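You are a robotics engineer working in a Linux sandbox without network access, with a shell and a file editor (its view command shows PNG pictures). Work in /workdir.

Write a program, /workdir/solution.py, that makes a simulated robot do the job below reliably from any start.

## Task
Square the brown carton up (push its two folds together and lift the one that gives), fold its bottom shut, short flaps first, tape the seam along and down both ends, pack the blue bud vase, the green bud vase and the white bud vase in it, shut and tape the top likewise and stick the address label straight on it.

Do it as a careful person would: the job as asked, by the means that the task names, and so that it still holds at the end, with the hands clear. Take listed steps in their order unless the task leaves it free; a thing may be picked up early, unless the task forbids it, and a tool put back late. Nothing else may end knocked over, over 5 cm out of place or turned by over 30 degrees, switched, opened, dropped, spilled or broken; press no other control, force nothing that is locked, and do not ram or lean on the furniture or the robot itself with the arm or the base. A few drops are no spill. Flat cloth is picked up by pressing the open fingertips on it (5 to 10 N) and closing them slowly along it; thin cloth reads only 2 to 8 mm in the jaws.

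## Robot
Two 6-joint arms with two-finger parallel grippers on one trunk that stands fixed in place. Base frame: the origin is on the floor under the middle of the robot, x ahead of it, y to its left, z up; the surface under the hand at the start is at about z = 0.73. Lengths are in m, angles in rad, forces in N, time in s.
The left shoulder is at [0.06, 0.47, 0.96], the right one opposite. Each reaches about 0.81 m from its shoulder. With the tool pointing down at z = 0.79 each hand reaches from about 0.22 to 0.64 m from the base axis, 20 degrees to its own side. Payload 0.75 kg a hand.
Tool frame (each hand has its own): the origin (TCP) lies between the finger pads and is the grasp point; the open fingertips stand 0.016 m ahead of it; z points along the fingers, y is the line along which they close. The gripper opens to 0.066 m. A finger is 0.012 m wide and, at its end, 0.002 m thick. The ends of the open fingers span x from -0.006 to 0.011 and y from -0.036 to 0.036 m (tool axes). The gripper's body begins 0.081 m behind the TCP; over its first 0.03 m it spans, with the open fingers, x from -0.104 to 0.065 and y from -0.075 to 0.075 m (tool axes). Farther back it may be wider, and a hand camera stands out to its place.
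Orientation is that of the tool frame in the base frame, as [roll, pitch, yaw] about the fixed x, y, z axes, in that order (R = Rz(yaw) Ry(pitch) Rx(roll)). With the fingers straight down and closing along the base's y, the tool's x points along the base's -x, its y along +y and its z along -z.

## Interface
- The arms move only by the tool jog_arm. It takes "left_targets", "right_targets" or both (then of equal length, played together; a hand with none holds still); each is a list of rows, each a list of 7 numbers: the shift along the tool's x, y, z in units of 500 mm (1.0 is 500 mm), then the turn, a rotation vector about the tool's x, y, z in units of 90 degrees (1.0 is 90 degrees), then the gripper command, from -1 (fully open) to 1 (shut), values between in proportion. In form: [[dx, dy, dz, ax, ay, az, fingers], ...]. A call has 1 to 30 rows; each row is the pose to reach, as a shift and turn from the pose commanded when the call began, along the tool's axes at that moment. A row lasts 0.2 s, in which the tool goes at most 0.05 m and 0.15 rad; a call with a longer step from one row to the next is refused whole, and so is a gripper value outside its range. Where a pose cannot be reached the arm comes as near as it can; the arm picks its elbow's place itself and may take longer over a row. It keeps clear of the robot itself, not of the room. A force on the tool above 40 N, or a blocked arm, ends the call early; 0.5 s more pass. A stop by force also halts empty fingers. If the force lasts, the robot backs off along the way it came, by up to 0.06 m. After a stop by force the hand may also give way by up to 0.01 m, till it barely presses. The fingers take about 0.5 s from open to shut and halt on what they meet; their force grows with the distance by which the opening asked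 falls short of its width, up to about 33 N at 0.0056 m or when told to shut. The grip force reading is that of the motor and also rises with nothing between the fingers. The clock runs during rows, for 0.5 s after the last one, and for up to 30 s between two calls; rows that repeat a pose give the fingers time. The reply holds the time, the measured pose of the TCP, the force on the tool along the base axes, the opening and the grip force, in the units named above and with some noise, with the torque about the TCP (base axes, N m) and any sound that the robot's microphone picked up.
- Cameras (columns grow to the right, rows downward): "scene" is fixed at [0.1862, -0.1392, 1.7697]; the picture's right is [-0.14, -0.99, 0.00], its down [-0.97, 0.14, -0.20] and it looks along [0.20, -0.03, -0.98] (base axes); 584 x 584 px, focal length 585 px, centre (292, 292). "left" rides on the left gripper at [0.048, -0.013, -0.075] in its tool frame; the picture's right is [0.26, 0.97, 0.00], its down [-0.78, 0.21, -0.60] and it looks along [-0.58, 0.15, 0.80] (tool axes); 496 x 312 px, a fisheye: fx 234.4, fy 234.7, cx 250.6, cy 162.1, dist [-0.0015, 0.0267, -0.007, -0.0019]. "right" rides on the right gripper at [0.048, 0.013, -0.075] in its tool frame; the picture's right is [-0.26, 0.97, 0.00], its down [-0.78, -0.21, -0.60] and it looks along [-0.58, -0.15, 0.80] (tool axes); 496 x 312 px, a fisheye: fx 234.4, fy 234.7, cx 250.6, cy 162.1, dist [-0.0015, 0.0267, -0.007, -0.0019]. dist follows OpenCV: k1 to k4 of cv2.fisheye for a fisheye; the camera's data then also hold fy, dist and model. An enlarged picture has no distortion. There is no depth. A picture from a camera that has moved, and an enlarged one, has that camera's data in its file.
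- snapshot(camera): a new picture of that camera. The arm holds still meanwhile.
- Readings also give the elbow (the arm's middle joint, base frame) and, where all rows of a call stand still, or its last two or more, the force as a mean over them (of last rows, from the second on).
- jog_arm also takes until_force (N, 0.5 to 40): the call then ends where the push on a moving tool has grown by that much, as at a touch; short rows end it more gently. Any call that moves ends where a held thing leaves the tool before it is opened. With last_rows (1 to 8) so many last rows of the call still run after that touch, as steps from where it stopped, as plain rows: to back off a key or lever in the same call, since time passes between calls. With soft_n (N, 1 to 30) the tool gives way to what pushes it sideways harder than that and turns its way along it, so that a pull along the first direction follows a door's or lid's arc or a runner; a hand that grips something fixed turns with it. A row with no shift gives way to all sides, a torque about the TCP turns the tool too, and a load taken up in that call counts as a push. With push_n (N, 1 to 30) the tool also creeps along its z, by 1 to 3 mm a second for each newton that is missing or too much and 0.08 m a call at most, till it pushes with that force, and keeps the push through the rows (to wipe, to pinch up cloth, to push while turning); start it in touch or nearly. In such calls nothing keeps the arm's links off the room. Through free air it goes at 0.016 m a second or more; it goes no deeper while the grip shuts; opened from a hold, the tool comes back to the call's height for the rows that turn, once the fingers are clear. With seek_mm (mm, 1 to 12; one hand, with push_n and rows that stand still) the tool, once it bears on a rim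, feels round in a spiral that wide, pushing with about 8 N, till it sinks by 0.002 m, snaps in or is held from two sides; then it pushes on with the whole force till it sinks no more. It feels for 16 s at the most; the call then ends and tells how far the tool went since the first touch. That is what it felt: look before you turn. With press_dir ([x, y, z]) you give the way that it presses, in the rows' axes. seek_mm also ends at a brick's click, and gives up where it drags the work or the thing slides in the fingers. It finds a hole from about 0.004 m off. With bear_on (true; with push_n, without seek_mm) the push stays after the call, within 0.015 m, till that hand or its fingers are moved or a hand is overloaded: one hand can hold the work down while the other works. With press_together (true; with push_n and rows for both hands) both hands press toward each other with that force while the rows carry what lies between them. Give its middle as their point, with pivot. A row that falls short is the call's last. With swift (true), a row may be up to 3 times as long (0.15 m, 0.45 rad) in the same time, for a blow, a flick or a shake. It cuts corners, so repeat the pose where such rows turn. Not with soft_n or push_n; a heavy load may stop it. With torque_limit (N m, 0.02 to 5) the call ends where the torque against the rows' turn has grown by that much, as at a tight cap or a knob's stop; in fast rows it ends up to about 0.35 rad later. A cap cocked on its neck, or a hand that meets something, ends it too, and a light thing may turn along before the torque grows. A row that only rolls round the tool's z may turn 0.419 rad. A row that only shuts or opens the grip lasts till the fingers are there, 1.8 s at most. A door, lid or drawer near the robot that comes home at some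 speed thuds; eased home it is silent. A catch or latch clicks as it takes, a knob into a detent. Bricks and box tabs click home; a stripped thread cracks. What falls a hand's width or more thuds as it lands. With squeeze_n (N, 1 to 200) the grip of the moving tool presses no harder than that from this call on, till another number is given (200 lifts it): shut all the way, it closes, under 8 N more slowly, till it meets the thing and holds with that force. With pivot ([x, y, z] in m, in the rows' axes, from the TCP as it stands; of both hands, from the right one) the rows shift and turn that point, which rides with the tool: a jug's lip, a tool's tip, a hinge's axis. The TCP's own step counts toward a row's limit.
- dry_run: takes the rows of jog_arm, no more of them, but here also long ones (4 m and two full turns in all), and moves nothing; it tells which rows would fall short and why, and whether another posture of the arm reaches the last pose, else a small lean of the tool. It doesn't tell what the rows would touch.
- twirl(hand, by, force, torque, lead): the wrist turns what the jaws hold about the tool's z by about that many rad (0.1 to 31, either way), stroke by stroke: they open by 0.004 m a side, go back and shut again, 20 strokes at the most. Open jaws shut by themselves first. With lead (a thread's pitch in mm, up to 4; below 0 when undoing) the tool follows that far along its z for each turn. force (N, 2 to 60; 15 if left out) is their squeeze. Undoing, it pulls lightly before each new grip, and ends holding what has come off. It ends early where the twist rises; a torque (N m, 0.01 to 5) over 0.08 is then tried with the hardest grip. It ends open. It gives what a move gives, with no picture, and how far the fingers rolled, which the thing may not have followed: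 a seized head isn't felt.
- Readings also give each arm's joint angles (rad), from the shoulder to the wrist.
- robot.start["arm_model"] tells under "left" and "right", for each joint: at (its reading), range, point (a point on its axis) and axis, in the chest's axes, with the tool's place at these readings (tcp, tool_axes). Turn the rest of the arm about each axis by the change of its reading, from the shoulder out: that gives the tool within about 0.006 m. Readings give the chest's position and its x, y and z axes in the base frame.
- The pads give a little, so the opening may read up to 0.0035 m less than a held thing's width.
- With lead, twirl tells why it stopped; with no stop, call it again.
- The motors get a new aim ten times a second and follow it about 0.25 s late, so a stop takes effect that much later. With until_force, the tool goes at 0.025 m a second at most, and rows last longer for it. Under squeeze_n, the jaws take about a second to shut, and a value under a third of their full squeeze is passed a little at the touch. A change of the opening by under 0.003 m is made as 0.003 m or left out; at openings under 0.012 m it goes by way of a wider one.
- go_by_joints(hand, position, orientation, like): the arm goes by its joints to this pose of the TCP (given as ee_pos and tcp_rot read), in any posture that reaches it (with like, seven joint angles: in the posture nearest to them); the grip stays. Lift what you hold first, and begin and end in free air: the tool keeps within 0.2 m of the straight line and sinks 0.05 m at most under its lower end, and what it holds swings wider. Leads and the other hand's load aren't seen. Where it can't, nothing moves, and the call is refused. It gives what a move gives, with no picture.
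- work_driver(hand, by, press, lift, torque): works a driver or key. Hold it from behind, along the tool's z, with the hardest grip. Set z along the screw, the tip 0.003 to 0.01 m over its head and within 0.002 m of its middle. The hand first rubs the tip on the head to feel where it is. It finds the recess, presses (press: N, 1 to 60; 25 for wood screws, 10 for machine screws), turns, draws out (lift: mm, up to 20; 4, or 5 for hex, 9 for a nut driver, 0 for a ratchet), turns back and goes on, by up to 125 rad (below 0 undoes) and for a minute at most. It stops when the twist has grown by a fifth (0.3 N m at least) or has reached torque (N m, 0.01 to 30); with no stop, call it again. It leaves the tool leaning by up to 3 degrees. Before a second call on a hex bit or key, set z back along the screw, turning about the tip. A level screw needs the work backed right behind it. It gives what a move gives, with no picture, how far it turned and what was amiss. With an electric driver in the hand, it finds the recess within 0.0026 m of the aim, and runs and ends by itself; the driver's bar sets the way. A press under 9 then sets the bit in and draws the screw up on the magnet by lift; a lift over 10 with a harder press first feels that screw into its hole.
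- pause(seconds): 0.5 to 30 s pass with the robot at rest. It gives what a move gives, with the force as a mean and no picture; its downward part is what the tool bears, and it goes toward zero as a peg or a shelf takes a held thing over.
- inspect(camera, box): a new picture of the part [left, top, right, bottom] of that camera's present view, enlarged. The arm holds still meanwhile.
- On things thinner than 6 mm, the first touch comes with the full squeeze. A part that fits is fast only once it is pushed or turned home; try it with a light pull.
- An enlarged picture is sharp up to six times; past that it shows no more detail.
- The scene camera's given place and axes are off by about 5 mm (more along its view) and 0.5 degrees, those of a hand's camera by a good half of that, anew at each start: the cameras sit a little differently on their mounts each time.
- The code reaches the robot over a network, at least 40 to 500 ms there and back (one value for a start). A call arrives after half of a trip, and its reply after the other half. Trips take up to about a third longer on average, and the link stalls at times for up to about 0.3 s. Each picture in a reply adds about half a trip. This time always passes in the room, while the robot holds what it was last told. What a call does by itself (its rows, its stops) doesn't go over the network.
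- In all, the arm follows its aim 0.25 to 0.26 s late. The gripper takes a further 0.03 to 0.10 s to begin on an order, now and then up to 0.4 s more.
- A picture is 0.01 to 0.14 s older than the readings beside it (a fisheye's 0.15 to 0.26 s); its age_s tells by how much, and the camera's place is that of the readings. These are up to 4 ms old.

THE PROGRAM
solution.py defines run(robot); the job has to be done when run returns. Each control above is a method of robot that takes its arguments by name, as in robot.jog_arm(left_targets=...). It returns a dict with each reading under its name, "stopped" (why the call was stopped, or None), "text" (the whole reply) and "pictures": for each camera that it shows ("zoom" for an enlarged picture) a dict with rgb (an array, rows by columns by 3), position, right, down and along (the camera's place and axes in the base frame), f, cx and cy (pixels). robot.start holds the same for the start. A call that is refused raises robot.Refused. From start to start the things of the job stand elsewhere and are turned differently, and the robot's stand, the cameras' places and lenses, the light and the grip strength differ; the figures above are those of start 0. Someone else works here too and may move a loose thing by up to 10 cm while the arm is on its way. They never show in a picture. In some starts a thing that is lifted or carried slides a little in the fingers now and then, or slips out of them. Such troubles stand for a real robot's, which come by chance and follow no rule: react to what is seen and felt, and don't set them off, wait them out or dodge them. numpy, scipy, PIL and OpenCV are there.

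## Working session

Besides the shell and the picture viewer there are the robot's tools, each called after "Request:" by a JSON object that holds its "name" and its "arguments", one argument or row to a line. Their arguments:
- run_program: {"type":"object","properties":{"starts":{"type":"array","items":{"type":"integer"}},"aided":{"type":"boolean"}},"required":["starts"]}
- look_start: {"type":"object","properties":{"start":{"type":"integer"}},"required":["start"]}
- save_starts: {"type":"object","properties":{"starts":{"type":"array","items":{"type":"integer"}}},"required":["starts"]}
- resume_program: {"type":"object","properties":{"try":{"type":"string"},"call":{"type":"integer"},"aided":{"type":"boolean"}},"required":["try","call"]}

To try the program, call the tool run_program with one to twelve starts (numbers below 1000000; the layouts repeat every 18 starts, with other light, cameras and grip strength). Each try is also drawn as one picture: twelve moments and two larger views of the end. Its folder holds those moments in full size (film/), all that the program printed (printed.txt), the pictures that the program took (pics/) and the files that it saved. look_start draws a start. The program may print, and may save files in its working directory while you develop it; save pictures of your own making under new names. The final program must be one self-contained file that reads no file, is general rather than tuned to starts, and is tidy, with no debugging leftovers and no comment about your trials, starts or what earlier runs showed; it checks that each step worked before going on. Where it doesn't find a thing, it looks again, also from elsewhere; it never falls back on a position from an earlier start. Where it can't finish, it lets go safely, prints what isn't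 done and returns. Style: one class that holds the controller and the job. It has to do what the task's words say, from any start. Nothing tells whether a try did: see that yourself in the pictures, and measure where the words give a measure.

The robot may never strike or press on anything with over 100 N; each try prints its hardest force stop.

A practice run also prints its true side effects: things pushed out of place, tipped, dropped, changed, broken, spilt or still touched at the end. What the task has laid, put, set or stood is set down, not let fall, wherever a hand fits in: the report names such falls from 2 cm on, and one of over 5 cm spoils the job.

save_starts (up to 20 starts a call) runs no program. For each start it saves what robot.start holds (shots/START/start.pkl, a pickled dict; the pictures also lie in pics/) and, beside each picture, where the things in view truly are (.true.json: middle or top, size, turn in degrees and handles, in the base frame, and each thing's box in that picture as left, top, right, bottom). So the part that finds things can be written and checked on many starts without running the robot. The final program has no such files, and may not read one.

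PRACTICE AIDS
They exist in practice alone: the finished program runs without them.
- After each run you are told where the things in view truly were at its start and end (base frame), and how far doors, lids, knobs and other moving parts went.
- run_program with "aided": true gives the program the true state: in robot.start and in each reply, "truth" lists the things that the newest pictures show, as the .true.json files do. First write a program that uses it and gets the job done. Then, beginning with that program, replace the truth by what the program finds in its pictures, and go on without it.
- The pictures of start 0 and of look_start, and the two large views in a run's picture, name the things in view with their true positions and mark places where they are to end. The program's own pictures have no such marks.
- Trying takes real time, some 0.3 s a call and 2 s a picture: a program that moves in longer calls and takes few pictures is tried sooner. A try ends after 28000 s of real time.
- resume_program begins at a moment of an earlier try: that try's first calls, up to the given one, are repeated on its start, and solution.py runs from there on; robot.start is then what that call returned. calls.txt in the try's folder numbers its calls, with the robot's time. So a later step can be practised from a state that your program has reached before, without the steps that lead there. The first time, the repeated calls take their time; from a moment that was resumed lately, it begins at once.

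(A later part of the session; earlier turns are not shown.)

```bash
cd /workdir/src; cat 6_control.py
```

```text
# ---------------------------------------------------------------- controller and job

class Trouble(Exception):
    """A step did not go as planned."""


# What an arm was last told: the joint readings aimed at, the way each joint last ran, the push and the pose sent for it.
Order = namedtuple('Order', 'aim sense push sent')
COLOURS = ('blue', 'green', 'white')
# The angles that the short and the long flaps may have: open, sprung back or shut.
FLAP_STATES = ((0, 0), (55, 0), (86, 0), (88, 55), (90, 90))
BOARD_SLIDE = 0.041
NO_PUSH = np.zeros(3)
# What a hand holds: its name, mass, centre of weight and outer points, and the hand's pose in that thing's frame.
Load = namedtuple('Load', 'name mass centre points grasp')
NO_LOAD = Load(None, 0.0, np.zeros(3), np.zeros((0, 3)), np.eye(4))


class Packer:
    def __init__(self, robot):
        self.robot = robot
        self.q, self.opening, self.heard = {}, {}, []
        self.read(robot.start)
        self.errors = np.zeros(len(ERROR_SPREAD))
        self.order = {side: Order(q, np.zeros(6), NO_PUSH, forward(side, q)) for side, q in self.q.items()}
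        self.leads = {side: np.zeros((2, 6)) for side in SIDES}
        self.grip = {side: WIDE for side in SIDES}
        self.load = {side: NO_LOAD for side in SIDES}
        self.whites = {camera: [] for camera in ERRORS}
        self.scene = None
        self.blocks = {'robot': BODY, 'easel': [EASEL], 'unknown': [(pose([0.42, -0.2, TABLE]), np.array([0.2, 0.6, 0.1]))]}
        self.sightings, self.places, self.vases = [], [], {}
        self.tube = self.box = self.board = self.board_home = self.label = self.gun = self.edge = self.site = None
        self.watched = self.peeling = self.gun_home = self.fallen = None
        self.lifted = self.upright = self.stands = self.retrying = False

    # ------------------------------------------------------------ moving

    def read(self, reply):
        for side in SIDES:
            self.q[side] = np.delete(np.array(reply[side + '_joint angles'], float), 2)
            self.opening[side] = reply[side + '_opening']
        self.heard += re.findall(r'heard:.*', reply['text'])
        return reply

    def offsets(self, side):
        return self.errors[ERRORS[side]][:6]

    def at(self, side):
        return forward(side, self.q[side] + self.offsets(side))

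    def goal(self, side):
        return forward(side, self.order[side].aim + self.offsets(side))

    def next_order(self, side, last, aim, push):
        """The order that brings the soft joints to an aim, against their friction, the weights and a push."""
        sense = np.clip(last.sense + (aim - last.aim) / 0.002, -1, 1)
        sag, bend = (give(side, aim, force, self.load[side][1:3]) for force in (NO_PUSH, push))
        friction = sense * (JOINT_FRICTION + LOAD_FRICTION * np.abs(sag))
        lead = (self.leads[side][0] * (1 - sense) + self.leads[side][1] * (1 + sense)) / 2
        return Order(aim, sense, push, forward(side, np.clip(aim + bend + friction + lead, JOINT_LOW + 0.01, JOINT_HIGH - 0.01)))

    def learn(self, side, run):
        """Corrects the leads of the joints that have just run through free air."""
        miss = np.clip(self.order[side].aim - self.q[side], -0.008, 0.008)
        self.leads[side] += 0.6 * miss * np.array([run < -0.005, run > 0.005])

    def send_by_joints(self, side, order):
        reply = self.read(self.robot.go_by_joints(
            hand=side, position=order.sent[:3, 3].tolist(), like=np.insert(order.aim, 2, 0).tolist(),
            orientation=Rotation.from_matrix(order.sent[:3, :3]).as_euler('xyz').tolist()))
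        self.order[side] = order
        return reply

    def resume(self):
        """After a stop the robot has dropped its commands, so both arms take up their orders again."""
        for side in SIDES:
            self.send_by_joints(side, self.order[side])

    def check_loads(self, reply):
        for side, load in self.load.items():
            if f'({side} hand): the held thing left' in reply['text'] or load.mass and self.opening[side] < 0.008:
                self.load[side], self.fallen = NO_LOAD, apply(self.at(side), load.centre)
                self.order[side] = self.next_order(side, self.order[side], self.q[side], NO_PUSH)
                self.resume()
                raise Trouble(f'the {side} hand has lost its hold')

    def play(self, orders, grips=(), **options):
        """Plays equally long lists of orders as rows, and goes on once after a stop."""
        done, stops, count = 0, 0, len(next(iter(orders.values())))
        before = dict(self.grip)
        self.grip.update(grips)
        openings = {side: np.linspace(before[side], self.grip[side], count + 1)[1:] for side in orders}
        while done < count:
            rows = {}
            for side in orders:
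                steps = [inverse(self.order[side].sent) @ order.sent for order in orders[side][done:done + 30]]
                rows[side + '_targets'] = [[*(D[:3, 3] / 0.5).tolist(), *(rotation_vector(D[:3, :3]) / (90 * DEG)).tolist(),
                                            1 - 2 * float(opening) / WIDE] for D, opening in zip(steps, openings[side][done:])]
            reply = self.read(self.robot.jog_arm(**rows, **options))
            short = re.search(r'out of reach.*?row (\d+)', reply['text'])
            row = short or re.search(r'in row (\d+)', reply['text'])
            played = max(int(row.group(1)) - 3 if row else 0, 0) if short or reply['stopped'] else 30
            done = min(done + played, count)
            if played:
                self.order.update({side: orders[side][done - 1] for side in orders})
            self.check_loads(reply)
            if short or reply['stopped']:
                stops += 1
                self.resume()
            if short:
                self.blocks['robot'] = [(T, half + 0.006) for T, half in self.blocks['robot']]
                raise Trouble('an arm fell short of a pose')
            if stops > 1:
                raise Trouble('an arm was stopped: ' + str(reply['stopped']))

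    def glide(self, step=0.03, grips=(), free=False, **paths):
        """Moves the hands in step along straight lines through poses, each alone or paired with a force to push with."""
        paths = {side: path if isinstance(path, list) else [path] for side, path in paths.items()}
        poses, pushes = {side: [self.goal(side)] for side in paths}, {side: [self.order[side].push] for side in paths}
        for k in range(max(map(len, paths.values()))):
            ends = {side: split(path[min(k, len(path) - 1)]) for side, path in paths.items()}
            count = 1 + int(max(max(*np.divide(apart(poses[side][-1], T), (step, 0.1)), norm(push - pushes[side][-1]) / 5)
                                for side, (T, push) in ends.items()))
            for side, (T, push) in ends.items():
                poses[side] += between(poses[side][-1], T, count)
                pushes[side] += list(np.linspace(pushes[side][-1], push, count + 1)[1:])
        orders = {}
        for side in paths:
            qs = follow(side, self.order[side].aim + self.offsets(side), [within_reach(side, T) for T in poses[side][1:]])
            if qs is None or np.any(qs - self.offsets(side) < JOINT_LOW - 0.1) or np.any(qs - self.offsets(side) > JOINT_HIGH + 0.1):
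                raise Trouble(f'the {side} arm cannot reach a pose')
            orders[side] = [self.order[side]]
            for q, push in zip(qs, pushes[side][1:]):
                orders[side].append(self.next_order(side, orders[side][-1], q - self.offsets(side), push))
        self.play(self.in_short_rows(orders), grips)
        for side in paths if free else ():
            self.learn(side, orders[side][-1].aim - orders[side][max(-4, -len(orders[side]))].aim)

    @staticmethod
    def in_short_rows(orders):
        """The orders after the first, with more between them wherever a row would be too long."""
        rows = {side: [] for side in orders}
        for k in range(1, len(next(iter(orders.values())))):
            steps = [(*apart(way[k - 1].sent, way[k].sent), np.abs(way[k].aim - way[k - 1].aim).max()) for way in orders.values()]
            count = 1 + int(np.divide(steps, (0.048, 0.145, 0.16)).max())
            for side, way in orders.items():
                rows[side] += [way[k]._replace(sent=T) for T in between(way[k - 1].sent, way[k].sent, count)]
        return rows

    def settle(self, step=0.03, grips=(), **paths):
        """Glides through free air and learns from where the joints come to rest."""
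        self.glide(step, grips, True, **paths)

    def fingers(self, side, opening, squeeze=200):
        self.grip[side] = opening
        self.play({side: [self.order[side]] * 2}, squeeze_n=squeeze)

    def hold(self, side, name, mass, centre, points, grasp):
        """Notes that a hand holds a thing, whose centre of weight and outer points are given in its own frame."""
        self.load[side] = Load(name, mass, apply(inverse(grasp), centre), apply(inverse(grasp), points), grasp)
        self.blocks.pop(name, None)

    def let_go(self, side, opening):
        self.load[side] = NO_LOAD
        self.glide(**{side: self.goal(side)})
        self.fingers(side, opening)

    def wait(self, seconds):
        self.read(self.robot.pause(seconds=seconds))

    def obstacles(self, without=()):
        return [block for name, blocks in self.blocks.items() if name not in without for block in blocks]

    def clearances(self, side, qs):
        """Distance of an arm from each obstacle and from the other arm (rows), for postures (columns)."""
        points = np.vstack([hand_points(side, self.grip[side]), self.load[side].points])
        both = [qs if each == side else self.order[each].aim[None] + self.offsets(each) for each in SIDES]
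        return np.vstack([room(side, qs, self.obstacles() + [TABLE_BLOCK], points), arm_gap(*both) + 0.01])

    def route(self, side, start, end):
        """Postures to pass on the way to the end, so that the arm comes no nearer to anything than it must."""
        needed = np.minimum(self.clearances(side, np.array([start, end])).min(axis=1), 0.025)

        def slack(stations):
            qs = np.vstack([np.linspace(a, b, 3 + int(np.abs(b - a).max() / 0.06)) for a, b in zip([start] + stations, stations)])
            return (self.clearances(side, qs).min(axis=1) - needed).min()

        def lifted(q, angle):
            return [np.maximum(q - angle * np.eye(6)[1], JOINT_LOW + 0.1)] if angle else []

        lifts = sorted(itertools.product((0, 0.15, 0.35, 0.6), repeat=2), key=sum)
        best = (-np.inf, None)
        for middle, (first, last) in itertools.product(([], [PARK[side]]), lifts):
            stations = lifted(start, first) + middle + lifted(end, last) + [end]
            best = max(best, (slack(stations), stations), key=lambda pair: pair[0])
            if best[0] > -0.002:
                break
        if best[0] < -0.015:
            raise Trouble(f'the {side} arm finds no free way')
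        return best[1]

    def trace(self, side, q):
        """Glides gently to a posture along the way that the joints take."""
        start = self.order[side].aim + self.offsets(side)
        self.settle(0.04, **{side: list(forward(side, np.linspace(start, q, 2 + int(np.abs(q - start).max() / 0.09))[1:]))})

    def swing(self, side, q, halvings=3):
        """Goes straight by the joints to a posture, in shorter stretches where it is far or the robot refuses."""
        last, reply = self.order[side], None
        if np.abs(q - last.aim).max() < 2.6:
            with suppress(self.robot.Refused):
                reply = self.send_by_joints(side, self.next_order(side, last, q - self.offsets(side), NO_PUSH))
                self.check_loads(reply)
        if reply is None and halvings:
            for stop in ((last.aim + self.offsets(side) + q) / 2, q):
                self.swing(side, stop, halvings - 1)
        elif reply is None:
            self.trace(side, q)
        elif reply['stopped']:
            self.order[side] = last
            self.resume()
            raise Trouble(f'the {side} arm was stopped on its way')
        else:
            self.learn(side, self.order[side].aim - last.aim)

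    def ferry(self, side, q):
        """Carries a load to a posture. Rows are gentler, but only the joints' way leads through a straight wrist."""
        bends = self.order[side].aim[4], q[4]
        if np.prod(bends) > 0 and np.abs(bends).min() > 0.1:
            self.trace(side, q)
        if np.abs(self.q[side] + self.offsets(side) - q).max() > 0.15:
            self.swing(side, q)

    def travel(self, side, q, opening=None):
        if opening is not None and opening != self.grip[side]:
            self.fingers(side, opening)
        for station in self.route(side, self.order[side].aim + self.offsets(side), q):
            (self.ferry if self.load[side].mass else self.swing)(side, station)

    def reach(self, side, poses, opening=None):
        """Travels to the first of some poses, in the posture that suits all of them."""
        qs = easiest(side, [within_reach(side, T) for T in filled(poses)])
        if qs is None or ease(qs) < -0.12:
            raise Trouble(f'the {side} arm cannot reach the work')
        self.travel(side, qs[0], opening)

    def park(self, *sides):
        for side in sides or SIDES:
            self.travel(side, PARK[side] + self.offsets(side))

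    # ------------------------------------------------------------ looking

    def developed(self, picture, camera):
        """A picture as a view, with its camera as it was given."""
        view = dict(picture, camera=camera, q=self.q.get(camera))
        view.update({name: np.array(picture[name], float) for name in ('position', 'right', 'down', 'along')})
        whites = self.whites[camera]
        white = table_colour(view) if len(whites) < (1 if camera == 'scene' else 5) else None
        whites += [] if white is None else [white]
        view['maps'] = tint_maps(view['rgb'], np.median(whites, axis=0) if whites else np.ones(3))
        return view

    def snapshot(self, camera):
        if camera != 'scene':
            self.wait(0.5)
        return self.developed(self.robot.snapshot(camera=camera)['pictures'][camera], camera)

    def zoom(self, centre, half):
        """The scene camera's enlarged view of so much round a point."""
        size = np.array(self.scene['rgb'].shape[1::-1])
        span = min(half * self.scene['f'] / norm(centre - self.scene['position']), size.min() / 2)
        middle = np.clip(project(self.scene, np.asarray(centre)), span, size - span)
        box = [int(v) for v in (*(middle - span), *(middle + span))]
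        return self.developed(self.robot.inspect(camera='scene', box=box)['pictures']['zoom'], 'scene')

    def true(self, *views):
        return [corrected(view, self.errors) for view in views]

    def tour(self, side, target, distance, count, pitches=(40, 55, 70, 85), facing=Z, cone=66):
        """Yields a hand's views of a point, from the nearest good posture on through postures far from each other."""
        qs = viewpoints(side, np.asarray(target), distance, pitches)
        if len(qs):
            sights = unit(apply(forward(side, qs), MOUNT[side][None])[:, 0] - target)
            qs = qs[(self.clearances(side, qs).min(axis=0) > 0.035) & (sights @ facing > np.cos(cone * DEG))]
        weights = np.array([2, 2, 2, 1, 1.5, 0.6])
        gaps = norm((qs - self.q[side]) * weights) if len(qs) else []
        for k in range(min(count, len(qs))):
            q = qs[np.argmax(gaps) if k else np.argmin(gaps)]
            gaps = np.minimum(gaps if k else np.inf, norm((qs - q) * weights))
            self.travel(side, q, None if self.load[side].name else WIDE)
            yield self.snapshot(side)
```

```bash
cd /workdir/src; sed -n 1,400p 8_stages.py
```

```text
    # ------------------------------------------------------------ squaring the carton

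    def survey(self):
        self.measure_flat(6)
        self.find_vases(COLOURS)
        self.find_label()
        self.park('left')
        self.find_gun()
        self.blocks.pop('unknown', None)
        self.board_home = self.board[:2]
        self.edge = min(np.vstack(flat_shape(self.tube[:3]) + board_shape(self.board))[:, 0].min(), 0.295)

    def make_room(self):
        """Where the vases crowd the carton, slides their board a little to the left; never out of its place."""
        def left_to_go():
            return BOARD_SLIDE - norm(self.board[:2] - self.board_home)

        flat = skewed(self.tube, FLAT_SKEW)[:3]
        margin = plan_squaring(flat, self.obstacles(['carton']))[1]
        if left_to_go() < 0.01 or margin > 0.018:
            return
        vases = [block for colour in COLOURS for block in self.blocks[colour]]
        push, gained = plan_push(flat, self.board, left_to_go(), self.obstacles(('carton', 'board', *COLOURS)), vases)
        self.note('room', margin, push, gained)  # dev
        allowance = 0.01
        for _ in range(2 if gained > margin + 0.002 else 0):
            way = pushing_way(self.board, push[0], left_to_go() - allowance, *push[1:])
            heading = self.board[2]
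            self.reach('right', way, WIDE)
            self.settle(0.015, right=way[1])
            self.settle(0.01, right=way[2])
            self.glide(0.005, right=way[3])
            self.glide(0.01, right=way[4:])
            self.park('right')
            self.find_vases(COLOURS)
            self.park('left')
            self.board[2] = heading + wrap(2 * (self.board[2] - heading)) / 2
            self.note('slid', self.board[:2] - self.board_home, (self.board[2] - heading) / DEG)  # dev
            if left_to_go() < 0.005 or abs(self.board[2] - heading) > 15 * DEG:
                return
            allowance = max(allowance - left_to_go(), -0.005)

    def drag_flat(self):
        """Slides the flat carton to where both hands have room to square it."""
        for tries in range(6):
            flat, blocks = skewed(self.tube, FLAT_SKEW)[:3], self.obstacles(['carton'])
            site, margin = plan_squaring(flat, blocks)
            self.note('margin', min(squaring_margins(flat, flat, blocks)), margin)  # dev
            if min(squaring_margins(flat, flat, blocks)) > min(margin - 0.003 - 0.0015 * tries, 0.015):
                return
            top = 2 * HALF_W * np.sin(self.tube[3])
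            self.reach('right', [dragging(flat, top + 0.065), dragging(flat, 0), dragging(site, 0)], WIDE)
            self.settle(0.015, right=dragging(flat, top + 0.03))
            if self.lies_still():
                self.settle(0.01, right=dragging(flat, top + 0.015))
                self.glide(0.004, right=[dragging(flat, 0.0095), (dragging(flat, 0.0095), -6 * Z)])
                self.glide(0.009, right=dragging_way(flat, site))
                self.glide(0.01, right=[dragging(site, 0.0095), dragging(site, top + 0.06)])
                self.note_tube(skewed(site, self.tube[3]))
            self.measure_tube()
            self.note('dragged', flat * [1000, 1000, 1 / DEG], site * [1000, 1000, 1 / DEG], (self.tube[:3] - site) * [1000, 1000, 1 / DEG])  # dev
        raise Trouble('the flat carton could not be brought within reach')

    def open_carton(self):
        """Pushes the two folds together, lifts the right one and bends the carton past square, since it springs back."""
        G, skew, blocks = floor_frame(self.tube), min(self.tube[3] / DEG, 86), self.obstacles(['carton'])
        roll = max((-90, 90), key=lambda each: leeway('left', backstop_way(G, each), 0, blocks))
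        left, right = G, G

        def hands(stop, lift):
            return dict(left=left @ backstop(roll, *stop), right=right @ lifter(*lift))

        def arc(*span):
            angles = np.maximum(np.linspace(*span), skew)
            return dict(left=carry(left, [holding(roll, a) for a in angles]),
                        right=carry(right, [(raising(a), raising_push(a)) for a in angles]))

        def tips():
            return tip_of(self.at('left'), 0.002), tip_of(self.at('right'), 0.002, -WIDE / 2)

        self.reach('left', backstop_way(G, roll), 0)
        self.reach('right', [G @ T for T in [lifter(0.242, 0.1)] + OPENING_POSES], WIDE)
        self.settle(0.015, **hands((-0.112, 0.04), (0.242, 0.04)))
        if not self.lies_still():
            raise Trouble('the flat carton has been moved')
        self.settle(0.015, **hands((-0.112, 0.015), (0.242, 0.015)))
        self.glide(0.005, **hands((-0.112, -0.004), (0.242, -0.001)))
        left, right = (level(*G[:2, 3], tip[2], self.tube[2]) for tip in tips())
        u, _, height = tip_of(raising(skew), 0.002, -WIDE / 2)
        self.settle(0.01, **hands((-0.115, 0.03), (u + 0.027, height + 0.02)))
        self.settle(0.005, **hands((-0.113, 0.015), (u + 0.022, height + 0.01)))
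        self.settle(0.004, **hands((-0.109, 0.0035), (u + 0.012, height + 0.001)))
        self.glide(0.004, **hands((-0.1015, 0.002), (u, height)))
        self.note('touch', apply(inverse(left), tips()[0]), apply(inverse(right), tips()[1]))  # dev
        self.lifted = True
        self.glide(0.004, **arc(2, 2, 1))
        self.glide(0.006, **arc(4, 36, 9))
        self.note('36', apply(inverse(left), tips()[0]), apply(inverse(right), tips()[1]), norm(np.subtract(*tips())))  # dev
        if skew < 30 and abs(norm(np.subtract(*tips())) - 0.315) > 0.009:
            self.glide(0.006, **arc(32, 2, 6))
            self.glide(0.01, **hands((-0.112, 0.004), (0.242, 0.01)))
            raise Trouble('the fold did not give')
        self.glide(0.01, **arc(42, 90, 11))
        self.note_tube(skewed(self.tube, np.pi / 2))
        self.glide(right=carry(right, [(T, raising_push(90)) for T in (raising(90, 87), bending(90))]))
        self.glide(0.02, left=[left @ backstop(roll, *spot) for spot in ((-0.113, 0.035, 46), (-0.13, 0.11, 50), (-0.26, 0.17))])
        self.glide(0.01, right=carry(right, [(bending(a), raising_push(a)) for a in range(95, 136, 5)]))
        self.wait(25)
        self.glide(0.01, right=[(right @ bending(a), -Z * (a - 85) / 6) for a in range(130, 89, -5)] + [right @ bending(90, 0.05)])

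    def pinch_flap(self, side):
        self.fingers(side, 0)
        self.note('pinch', self.opening[side])  # dev
        if not 0.0012 < self.opening[side] < 0.01:
            self.fingers(side, WIDE)
            raise Trouble('the flap is not in the fingers')

    def stand_carton(self):
        """Takes the lying carton by the upper flap on the robot's side and stands it on its other end."""
        def merit(hold):
            way = standing_way(self.tube, standing(self.site, self.upright), *hold)
            return (min(leeway('right', filled(way), 0, self.obstacles(['carton'])), 0.025) - 0.0002 * abs(hold[1])
                    + min(leeway('right', way[:4], WIDE, self.blocks['robot']), 0.036) - 0.0004 * hold[2])

        hold = max(itertools.product((-90, 90), (0, 10, -10, 18, -18), (30, 38)), key=merit)
        self.note('hold', hold)  # dev
        way = standing_way(self.tube, standing(self.site, self.upright), *hold)
        self.reach('right', way, WIDE)
        if not self.lies_still():
            raise Trouble('the lying carton has been moved')
        self.settle(right=way[1])
        self.glide(0.012, right=way[2:4])
        self.pinch_flap('right')
        self.glide(0.02, right=way[4:7])
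        self.fingers('right', 0.033)
        self.note_box(self.site, 0, 0)
        self.glide(right=way[7])

    # ------------------------------------------------------------ shutting the flaps

    def bring(self, waypoints, opening=0):
        """Brings both hands to the start of their ways in the carton's frame, coming from above. Gives that frame."""
        frame = standing(self.box, self.upright)
        for side, way in waypoints.items():
            self.reach(side, [above(side, frame @ split(way[0])[0], 0.06)] + carry(frame, way), opening)
        self.settle(0.02, **{side: above(side, frame @ split(way[0])[0], 0.03) for side, way in waypoints.items()})
        frame = self.follow_box()
        self.settle(0.01, **{side: carry(frame, [split(way[0])[0]]) for side, way in waypoints.items()})
        return frame

    def both(self, frame, step, waypoint, *spans):
        """Glides both hands through a waypoint function's values for each of the arguments in spans."""
        self.glide(step, **{side: carry(frame, [waypoint(side, *np.atleast_1d(each)) for each in spans]) for side in SIDES})

    def lift_off(self, *sides, height=0.07):
        self.glide(**{side: shifted(self.goal(side), height * Z) for side in sides or SIDES})

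    def spread_flaps(self):
        """Bends the long flaps outward, since the short ones cannot pass them where they lean in."""
        leans = {'left': self.box[4 + BACK] / DEG, 'right': self.box[4 + FRONT] / DEG}
        frame = self.bring({side: [spreading(side, leans[side] + 18), spreading(side, -28)] for side in SIDES}, STRADDLE)
        self.glide(0.006, **{side: carry(frame, [spreading(side, leans[side])]) for side in SIDES})
        self.both(frame, 0.006, spreading, -14, -28)
        self.rep('spread')  # dev
        self.wait(6)
        self.both(frame, 0.008, spreading, -14, 9)
        self.lift_off()
        self.note_box(self.box, 0, -7)

    def tuck(self, frame, flap):
        """Bends a short flap far down with one finger; the other one, outside the wall, keeps the carton from sliding."""
        self.glide(grips={'right': 0.052}, right=carry(frame, [tucking(flap, 0.07, -0.055, 0, 0.052)]))
        self.settle(0.01, right=carry(frame, [tucking(flap, 0.067, -0.035, 0, 0.052)]))
        self.glide(0.006, right=carry(frame, [tucking(flap, 0.066, 0, 3, 0.052), tucking(flap, 0.066, 0.008, 5, 0.052)]))
        self.glide(0.005, {'right': 0.04}, right=carry(frame, [tucking(flap, 0.066, 0.033, 7, 0.04)]))
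        self.rep('tuck')  # dev
        self.wait(20)
        self.glide(0.006, {'right': 0.06}, right=carry(frame, [tucking(flap, 0.054, 0.012, 2, 0.06)]))
        self.glide(0.015, right=carry(frame, [tucking(flap, 0.054, -0.055, 0, 0.06)]))

    def fold_short_flaps(self):
        """Folds both short flaps in together, then bends each far down, so that it springs back only to level."""
        frame = self.bring({side: WORK_POSES[side][side == 'left'] for side in SIDES})
        self.both(frame, 0.008, folding_short, *np.linspace(0, 103, 12))
        self.rep('short')  # dev
        self.wait(4)
        self.glide(0.01, right=carry(frame, [folding_short('right', a)[0] for a in (85, 70, 55, 40)]))
        self.tuck(frame, FAR)
        self.glide(0.01, left=carry(frame, [folding_short('left', a)[0] for a in (85, 70, 55, 40)]))
        self.glide(left=shifted(self.goal('left'), frame[:3, :3] @ [0.1, -0.03, 0.05]))
        self.tuck(self.follow_box([70, self.box[4 + FRONT] / DEG, 86, self.box[4 + BACK] / DEG]), NEAR)
        self.lift_off('right')
        self.note_box(self.box, 88, -5)

    def fold_long_flaps(self):
        """Folds both long flaps in together and leaves the left hand holding them down."""
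        start = min(self.box[4 + FRONT], self.box[4 + BACK], 0) / DEG
        frame = self.bring({side: [folding_long(side, start, 0.015), folding_long(side, 90)] for side in SIDES})
        self.both(frame, 0.008, folding_long, *np.linspace(start, 90, 11))
        self.rep('long')  # dev
        self.wait(6)
        self.glide(left=carry(frame, [holding_down(0, 0, 8), holding_down(0, -10, 8)]))
        self.glide(0.004, {'left': TWO_TIPS}, left=carry(frame, [holding_down(TWO_TIPS, -10, 8)]))
        self.glide(left=carry(frame, [holding_down(TWO_TIPS, 0, 10)]))
        self.rep('two')  # dev
        self.glide(left=carry(frame, [holding_down(TWO_TIPS, 0, 18)]), right=carry(frame, [folding_long('right', 90)[0]]))
        self.glide(right=shifted(self.goal('right'), frame[:3, :3] @ [0, 0.05, 0.07]))
        self.rep('held')  # dev
        self.note_box(self.box, 90, 90)

    # ------------------------------------------------------------ taping

    def hold_gun(self, grasp):
        self.hold('right', 'gun', 0.4, [-0.11, 0.04, 0], GUN_POINTS, grasp)

    @property
    def grasp(self):
        return self.load['right'].grasp

    def gun_way(self, place, grasp):
        """Postures from above the lying gun down to its handle. The hand may come a little askew, for its wrist's sake."""
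        ways = []
        for skew in np.array([0, 4, -4, 8, -8]) * DEG:
            T = level(*place[:2], GUN_Z, place[2]) @ grasp
            T[:3, :3] = spin(2, skew) @ T[:3, :3]
            qs = easiest('right', [raised(T, height) for height in (0.12, 0.08, 0.04, 0)])
            ways += [] if qs is None else [(min(ease(qs), 0.1) - 0.2 * abs(skew), qs)]
        if not ways:
            raise Trouble('the tape gun is out of reach')
        return max(ways, key=lambda way: way[0])[1]

    def take_gun(self):
        for _ in range(3):
            self.find_gun()
            qs = self.gun_way(self.gun, GUN_GRASP)
            self.travel('right', qs[0], GUN_OPENING)
            self.note('gun q', qs[0], qs[-1], ease(qs))  # dev
            self.settle(0.02, right=forward('right', qs[2]))
            gun, share, hits = refine(self.true(self.snapshot('right')), 'red', gun_shape, self.gun, [0.005, 0.005, 0.03], (0.008, 0.004))
            self.note('gun near', (gun - self.gun) * [1000, 1000, 1 / DEG], share, hits)  # dev
            if share > 0.5 and hits > 8:
                break
            self.glide(right=forward('right', qs[0]))
        else:
            raise Trouble('the tape gun does not keep still')
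        self.settle(0.01, right=forward('right', qs[3]))
        self.fingers('right', 0)
        self.note('handle', self.opening['right'], self.robot.last['right_grasp_force'])  # dev
        self.hold_gun(GUN_GRASP)
        self.gun_home = self.gun if self.gun_home is None else self.gun_home
        self.glide(0.012, right=forward('right', qs[0]))
        self.measure_grasp([0.01])

    def put_gun(self):
        """Lays the gun back. Where it has tipped in the fingers, its nose lands first and the table tips it back."""
        qs = self.gun_way(self.gun_home, pose(self.grasp[:3, 3], GUN_GRASP[:3, :3]))
        high, near, _, down = forward('right', qs)
        self.travel('right', qs[0])
        self.settle(0.02, right=near)
        self.glide(0.005, right=[down, (down, -3 * Z)])
        self.rep('laid')  # dev
        self.glide(right=raised(down, max(self.at('right')[2, 3] - down[2, 3] - 0.003, 0)))
        self.let_go('right', GUN_OPENING)
        self.gun, self.gun_home, self.blocks['gun'] = self.gun_home, None, gun_blocks(self.gun_home)
        self.glide(right=high)

    def measure_grasp(self, slides=(0.002, 0.01)):
        """Finds with the hand's camera how the gun sits in the fingers, where it turns more readily than it slides."""
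        view, hand, within = self.true(self.snapshot('right')), self.at('right'), inverse(self.grasp)
        fits = [refine(view, 'red', lambda p: placed(hand @ twist(p) @ within, GUN_RED), np.zeros(6),
                       [slide, 0.002, slide, 0.04, 0.2, 0.12], (0.02, 0.012, 0.006, 0.003)) for slide in slides]
        slip, share, _ = max(fits, key=lambda fit: fit[1] + 0.08 * (fit is fits[0]))
        self.note('slip', slip[:3] * 1000, slip[3:] / DEG, [round(fit[1], 2) for fit in fits])  # dev
        if share < 0.5 or not 0.017 < self.opening['right'] < 0.028:
            raise Trouble('the tape gun is not in the fingers as it should be')
        self.hold_gun(self.grasp @ inverse(twist(slip)))

    def run_gun(self, step, *spots):
        """Leads the roller through spots: x, height and the handle's angle, then the push along the seam and down."""
        frame, self.heard = standing(self.box, self.upright), []
        waypoints = [(gun_at(*spot[:3]) @ self.grasp, np.array([spot[3], 0, -spot[4]]) if spot[3:] else NO_PUSH) for spot in spots]
        self.glide(step, right=carry(frame, waypoints))
        self.note('gun', np.array(spots[-1]), (inverse(frame) @ self.at('right') @ inverse(self.grasp))[:3, 3] - LONG_H * Z, self.heard)  # dev
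        return ' '.join(self.heard)

    def dab(self, end, degrees, heights):
        """Dabs the roller on an end wall, harder at each of the heights, till the roll is heard to unwind.

        It does so briskly, as the gun would yield in the fingers to a slow push. Gives what was heard."""
        for k, height in enumerate(heights):
            clear = (end * (ROLLER_OUT + 0.024), height, degrees)
            self.run_gun(0.012, clear)
            pressed = (end * (ROLLER_OUT - min(0.004 + 0.003 * k, 0.014)), height, degrees, -end * 4.5, 0)
            heard = self.run_gun(0.045, pressed, pressed, clear)
            self.measure_grasp()
            if 'rip' in heard:
                return heard
        return ''

    def start_tape(self):
        """Sticks the tape's end on the far wall and takes the roller up over the edge.

        Where the end has caught too low and the tape snaps on its way up, it is torn off and started higher."""
        clear = -ROLLER_OUT - 0.024
        self.glide(left=(self.goal('left'), -23 * Z))
        for higher in (0, 0.003, 0.008):
            self.run_gun(0.02, (clear, 0, 115))
            if not self.dab(-1, 120, np.add(LEG_STARTS, higher)):
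                raise Trouble('the tape did not stick to the wall')
            if 'snap' not in self.dab(-1, 124, LEG_TOPS):
                break
            self.run_gun(0.012, (clear - 0.02, 0.075, 105))
        self.glide(left=(self.goal('left'), -18 * Z))
        self.run_gun(0.008, (clear + 0.008, ROLLER_UP + 0.013, 110), (-0.09, ROLLER_UP + 0.011, 88), (-0.09, ROLLER_UP + 0.003, 85))

    def roll_tape(self, height, stretch):
        """Rolls lightly along the top and presses at each place, which also tells how high the top is. Gives that height."""
        for x, degrees in stretch:
            for force in (6, 8, 10):
                heard = self.run_gun(0.008, (x, height, degrees, 2, 3), (x, height, degrees, (6 - force) / np.tan(degrees * DEG), force))
                roller = inverse(standing(self.box, self.upright)) @ self.at('right') @ inverse(self.grasp)
                height = np.clip(roller[2, 3] - LONG_H + 0.0005, ROLLER_UP - 0.009, ROLLER_UP + 0.009)
                heard += self.run_gun(0.008, (x, height, degrees, 2, 3))
                if 'snap' in heard:
                    raise Trouble('the tape has torn')
                if 'rip' in heard:
                    break
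        return height

    def end_tape(self):
        """Sticks the tape down the near wall and tears it off."""
        self.dab(1, 23, LEG_TOPS)
        self.dab(1, 25, [LEG_MIDDLE])
        self.dab(1, 28, LEG_ENDS)
        self.run_gun(0.012, (0.19, 0.0365, 45))

    def tape_shows(self, view, spots):
        """For spots in a row on the carton's middle line, whether it is redder there than on either side."""
        view, frame = self.true(view)[0], standing(self.box, self.upright)
        strips = spots[:, None] + np.linspace(-0.004, 0.004, 5)[:, None] * unit(spots[1] - spots[0])

        def redness(y, half):
            patches = apply(frame, (strips[:, :, None] + np.linspace(y - half, y + half, 9)[:, None] * Y).reshape(-1, 3))
            return np.log(np.median(colours_at(view, patches).reshape(len(spots), -1, 3), axis=1)) @ [1, -1, 0]

        self.note('redder', np.round(100 * (redness(0, 0.016) - np.maximum(redness(-0.042, 0.008), redness(0.042, 0.008)))))  # dev
        return redness(0, 0.016) - np.maximum(redness(-0.042, 0.008), redness(0.042, 0.008)) > 0.035

    def seam_is_taped(self):
        self.park()
        view = self.zoom(standing(self.box, self.upright)[:3, 3], 0.16)
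        return self.tape_shows(view, grid(np.linspace(-0.09, 0.09, 19), [0], [LONG_H])).all()

    def end_is_taped(self, side):
        """Looks with a hand at the end wall on its side."""
        frame = standing(self.box, self.upright)
        leg = grid([-SIGN[side] * (HALF_L + CARD)], [0], LONG_H - np.array([0.011, 0.02, 0.029]))
        views = self.tour(side, apply(frame, leg[1]), 0.2, 3, (55, 70, 85, 100), -SIGN[side] * frame[:3, 0])
        views = self.legs(views, frame, side)  # dev
        taped = any(self.tape_shows(view, leg).all() for view in views)
        self.park(side)
        return taped

    def tape_is_on(self):
        return self.seam_is_taped() and all(map(self.end_is_taped, SIDES))

    def tape_seam(self):
        """Runs the gun up the far wall, along the seam and down the near wall, while the left hand holds the carton."""
        frame = self.follow_box()
        self.reach('right', [frame @ T @ self.grasp for T in TAPE_WAY])
        self.measure_grasp()
        self.start_tape()
        height = self.roll_tape(ROLLER_UP - 0.001, [(-0.09, 85), (-0.05, 85), (-0.01, 85)])
        self.measure_grasp()
        self.glide(left=carry(frame, [holding_down(TWO_TIPS, 0, 0, 0.025)]))
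        self.glide(0.02, {'left': 0.016}, left=carry(frame, [holding_aside(-0.053, 0.025)]))
        self.glide(0.008, left=carry(frame, [holding_aside(-0.053), holding_aside(-0.053, 0, 12)]))
        self.rep('aside')  # dev
        height = self.roll_tape(height, [(0.023, 82), (0.057, 69), (0.09, 57)])
        self.measure_grasp()
        self.run_gun(0.006, (0.096, height, 55, 2, 3), (0.1, height + 0.008, 50), (ROLLER_OUT + 0.02, height + 0.004, 40))
        self.glide(0.008, left=carry(frame, [holding_aside(*spot) for spot in ((-0.053,), (-0.053, 0.015), (-0.028, 0.015), (-0.028,))]))
        self.glide(left=carry(frame, [holding_aside(-0.028, 0, 17), holding_aside(-0.028, 0, 17, 2)]))
        self.rep('in')  # dev
        self.end_tape()
        self.rep('ended')  # dev
        self.glide(left=carry(frame, [holding_aside(-0.028), holding_aside(-0.03, 0.02), holding_aside(-0.15, 0.08)]))
        self.glide(right=carry(frame, [gun_at(0.12, 0.06, 70, 0.03) @ self.grasp]))
        self.measure_grasp()

    # ------------------------------------------------------------ moving the standing carton

    def clamp(self, y, z, site):
        """Clamps the carton by its end walls and slides it to a site. Gives its frame there."""
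        frame = self.bring({side: [clamping(side, y, z, 0.014), clamping(side, y, z)] for side in SIDES})
        self.both(frame, 0.004, clamping, (y, z), (y, z, 0, CLAMP))
        frames = [standing(place, self.upright) for place in np.linspace(self.box[:3], site, 6)]
        self.glide(0.008, **{side: [carry(each, [clamping(side, y, z, 0, CLAMP)])[0] for each in frames] for side in SIDES})
        self.box[:3] = site
        self.note_carton(box_shape(self.box, self.upright), self.box)
```

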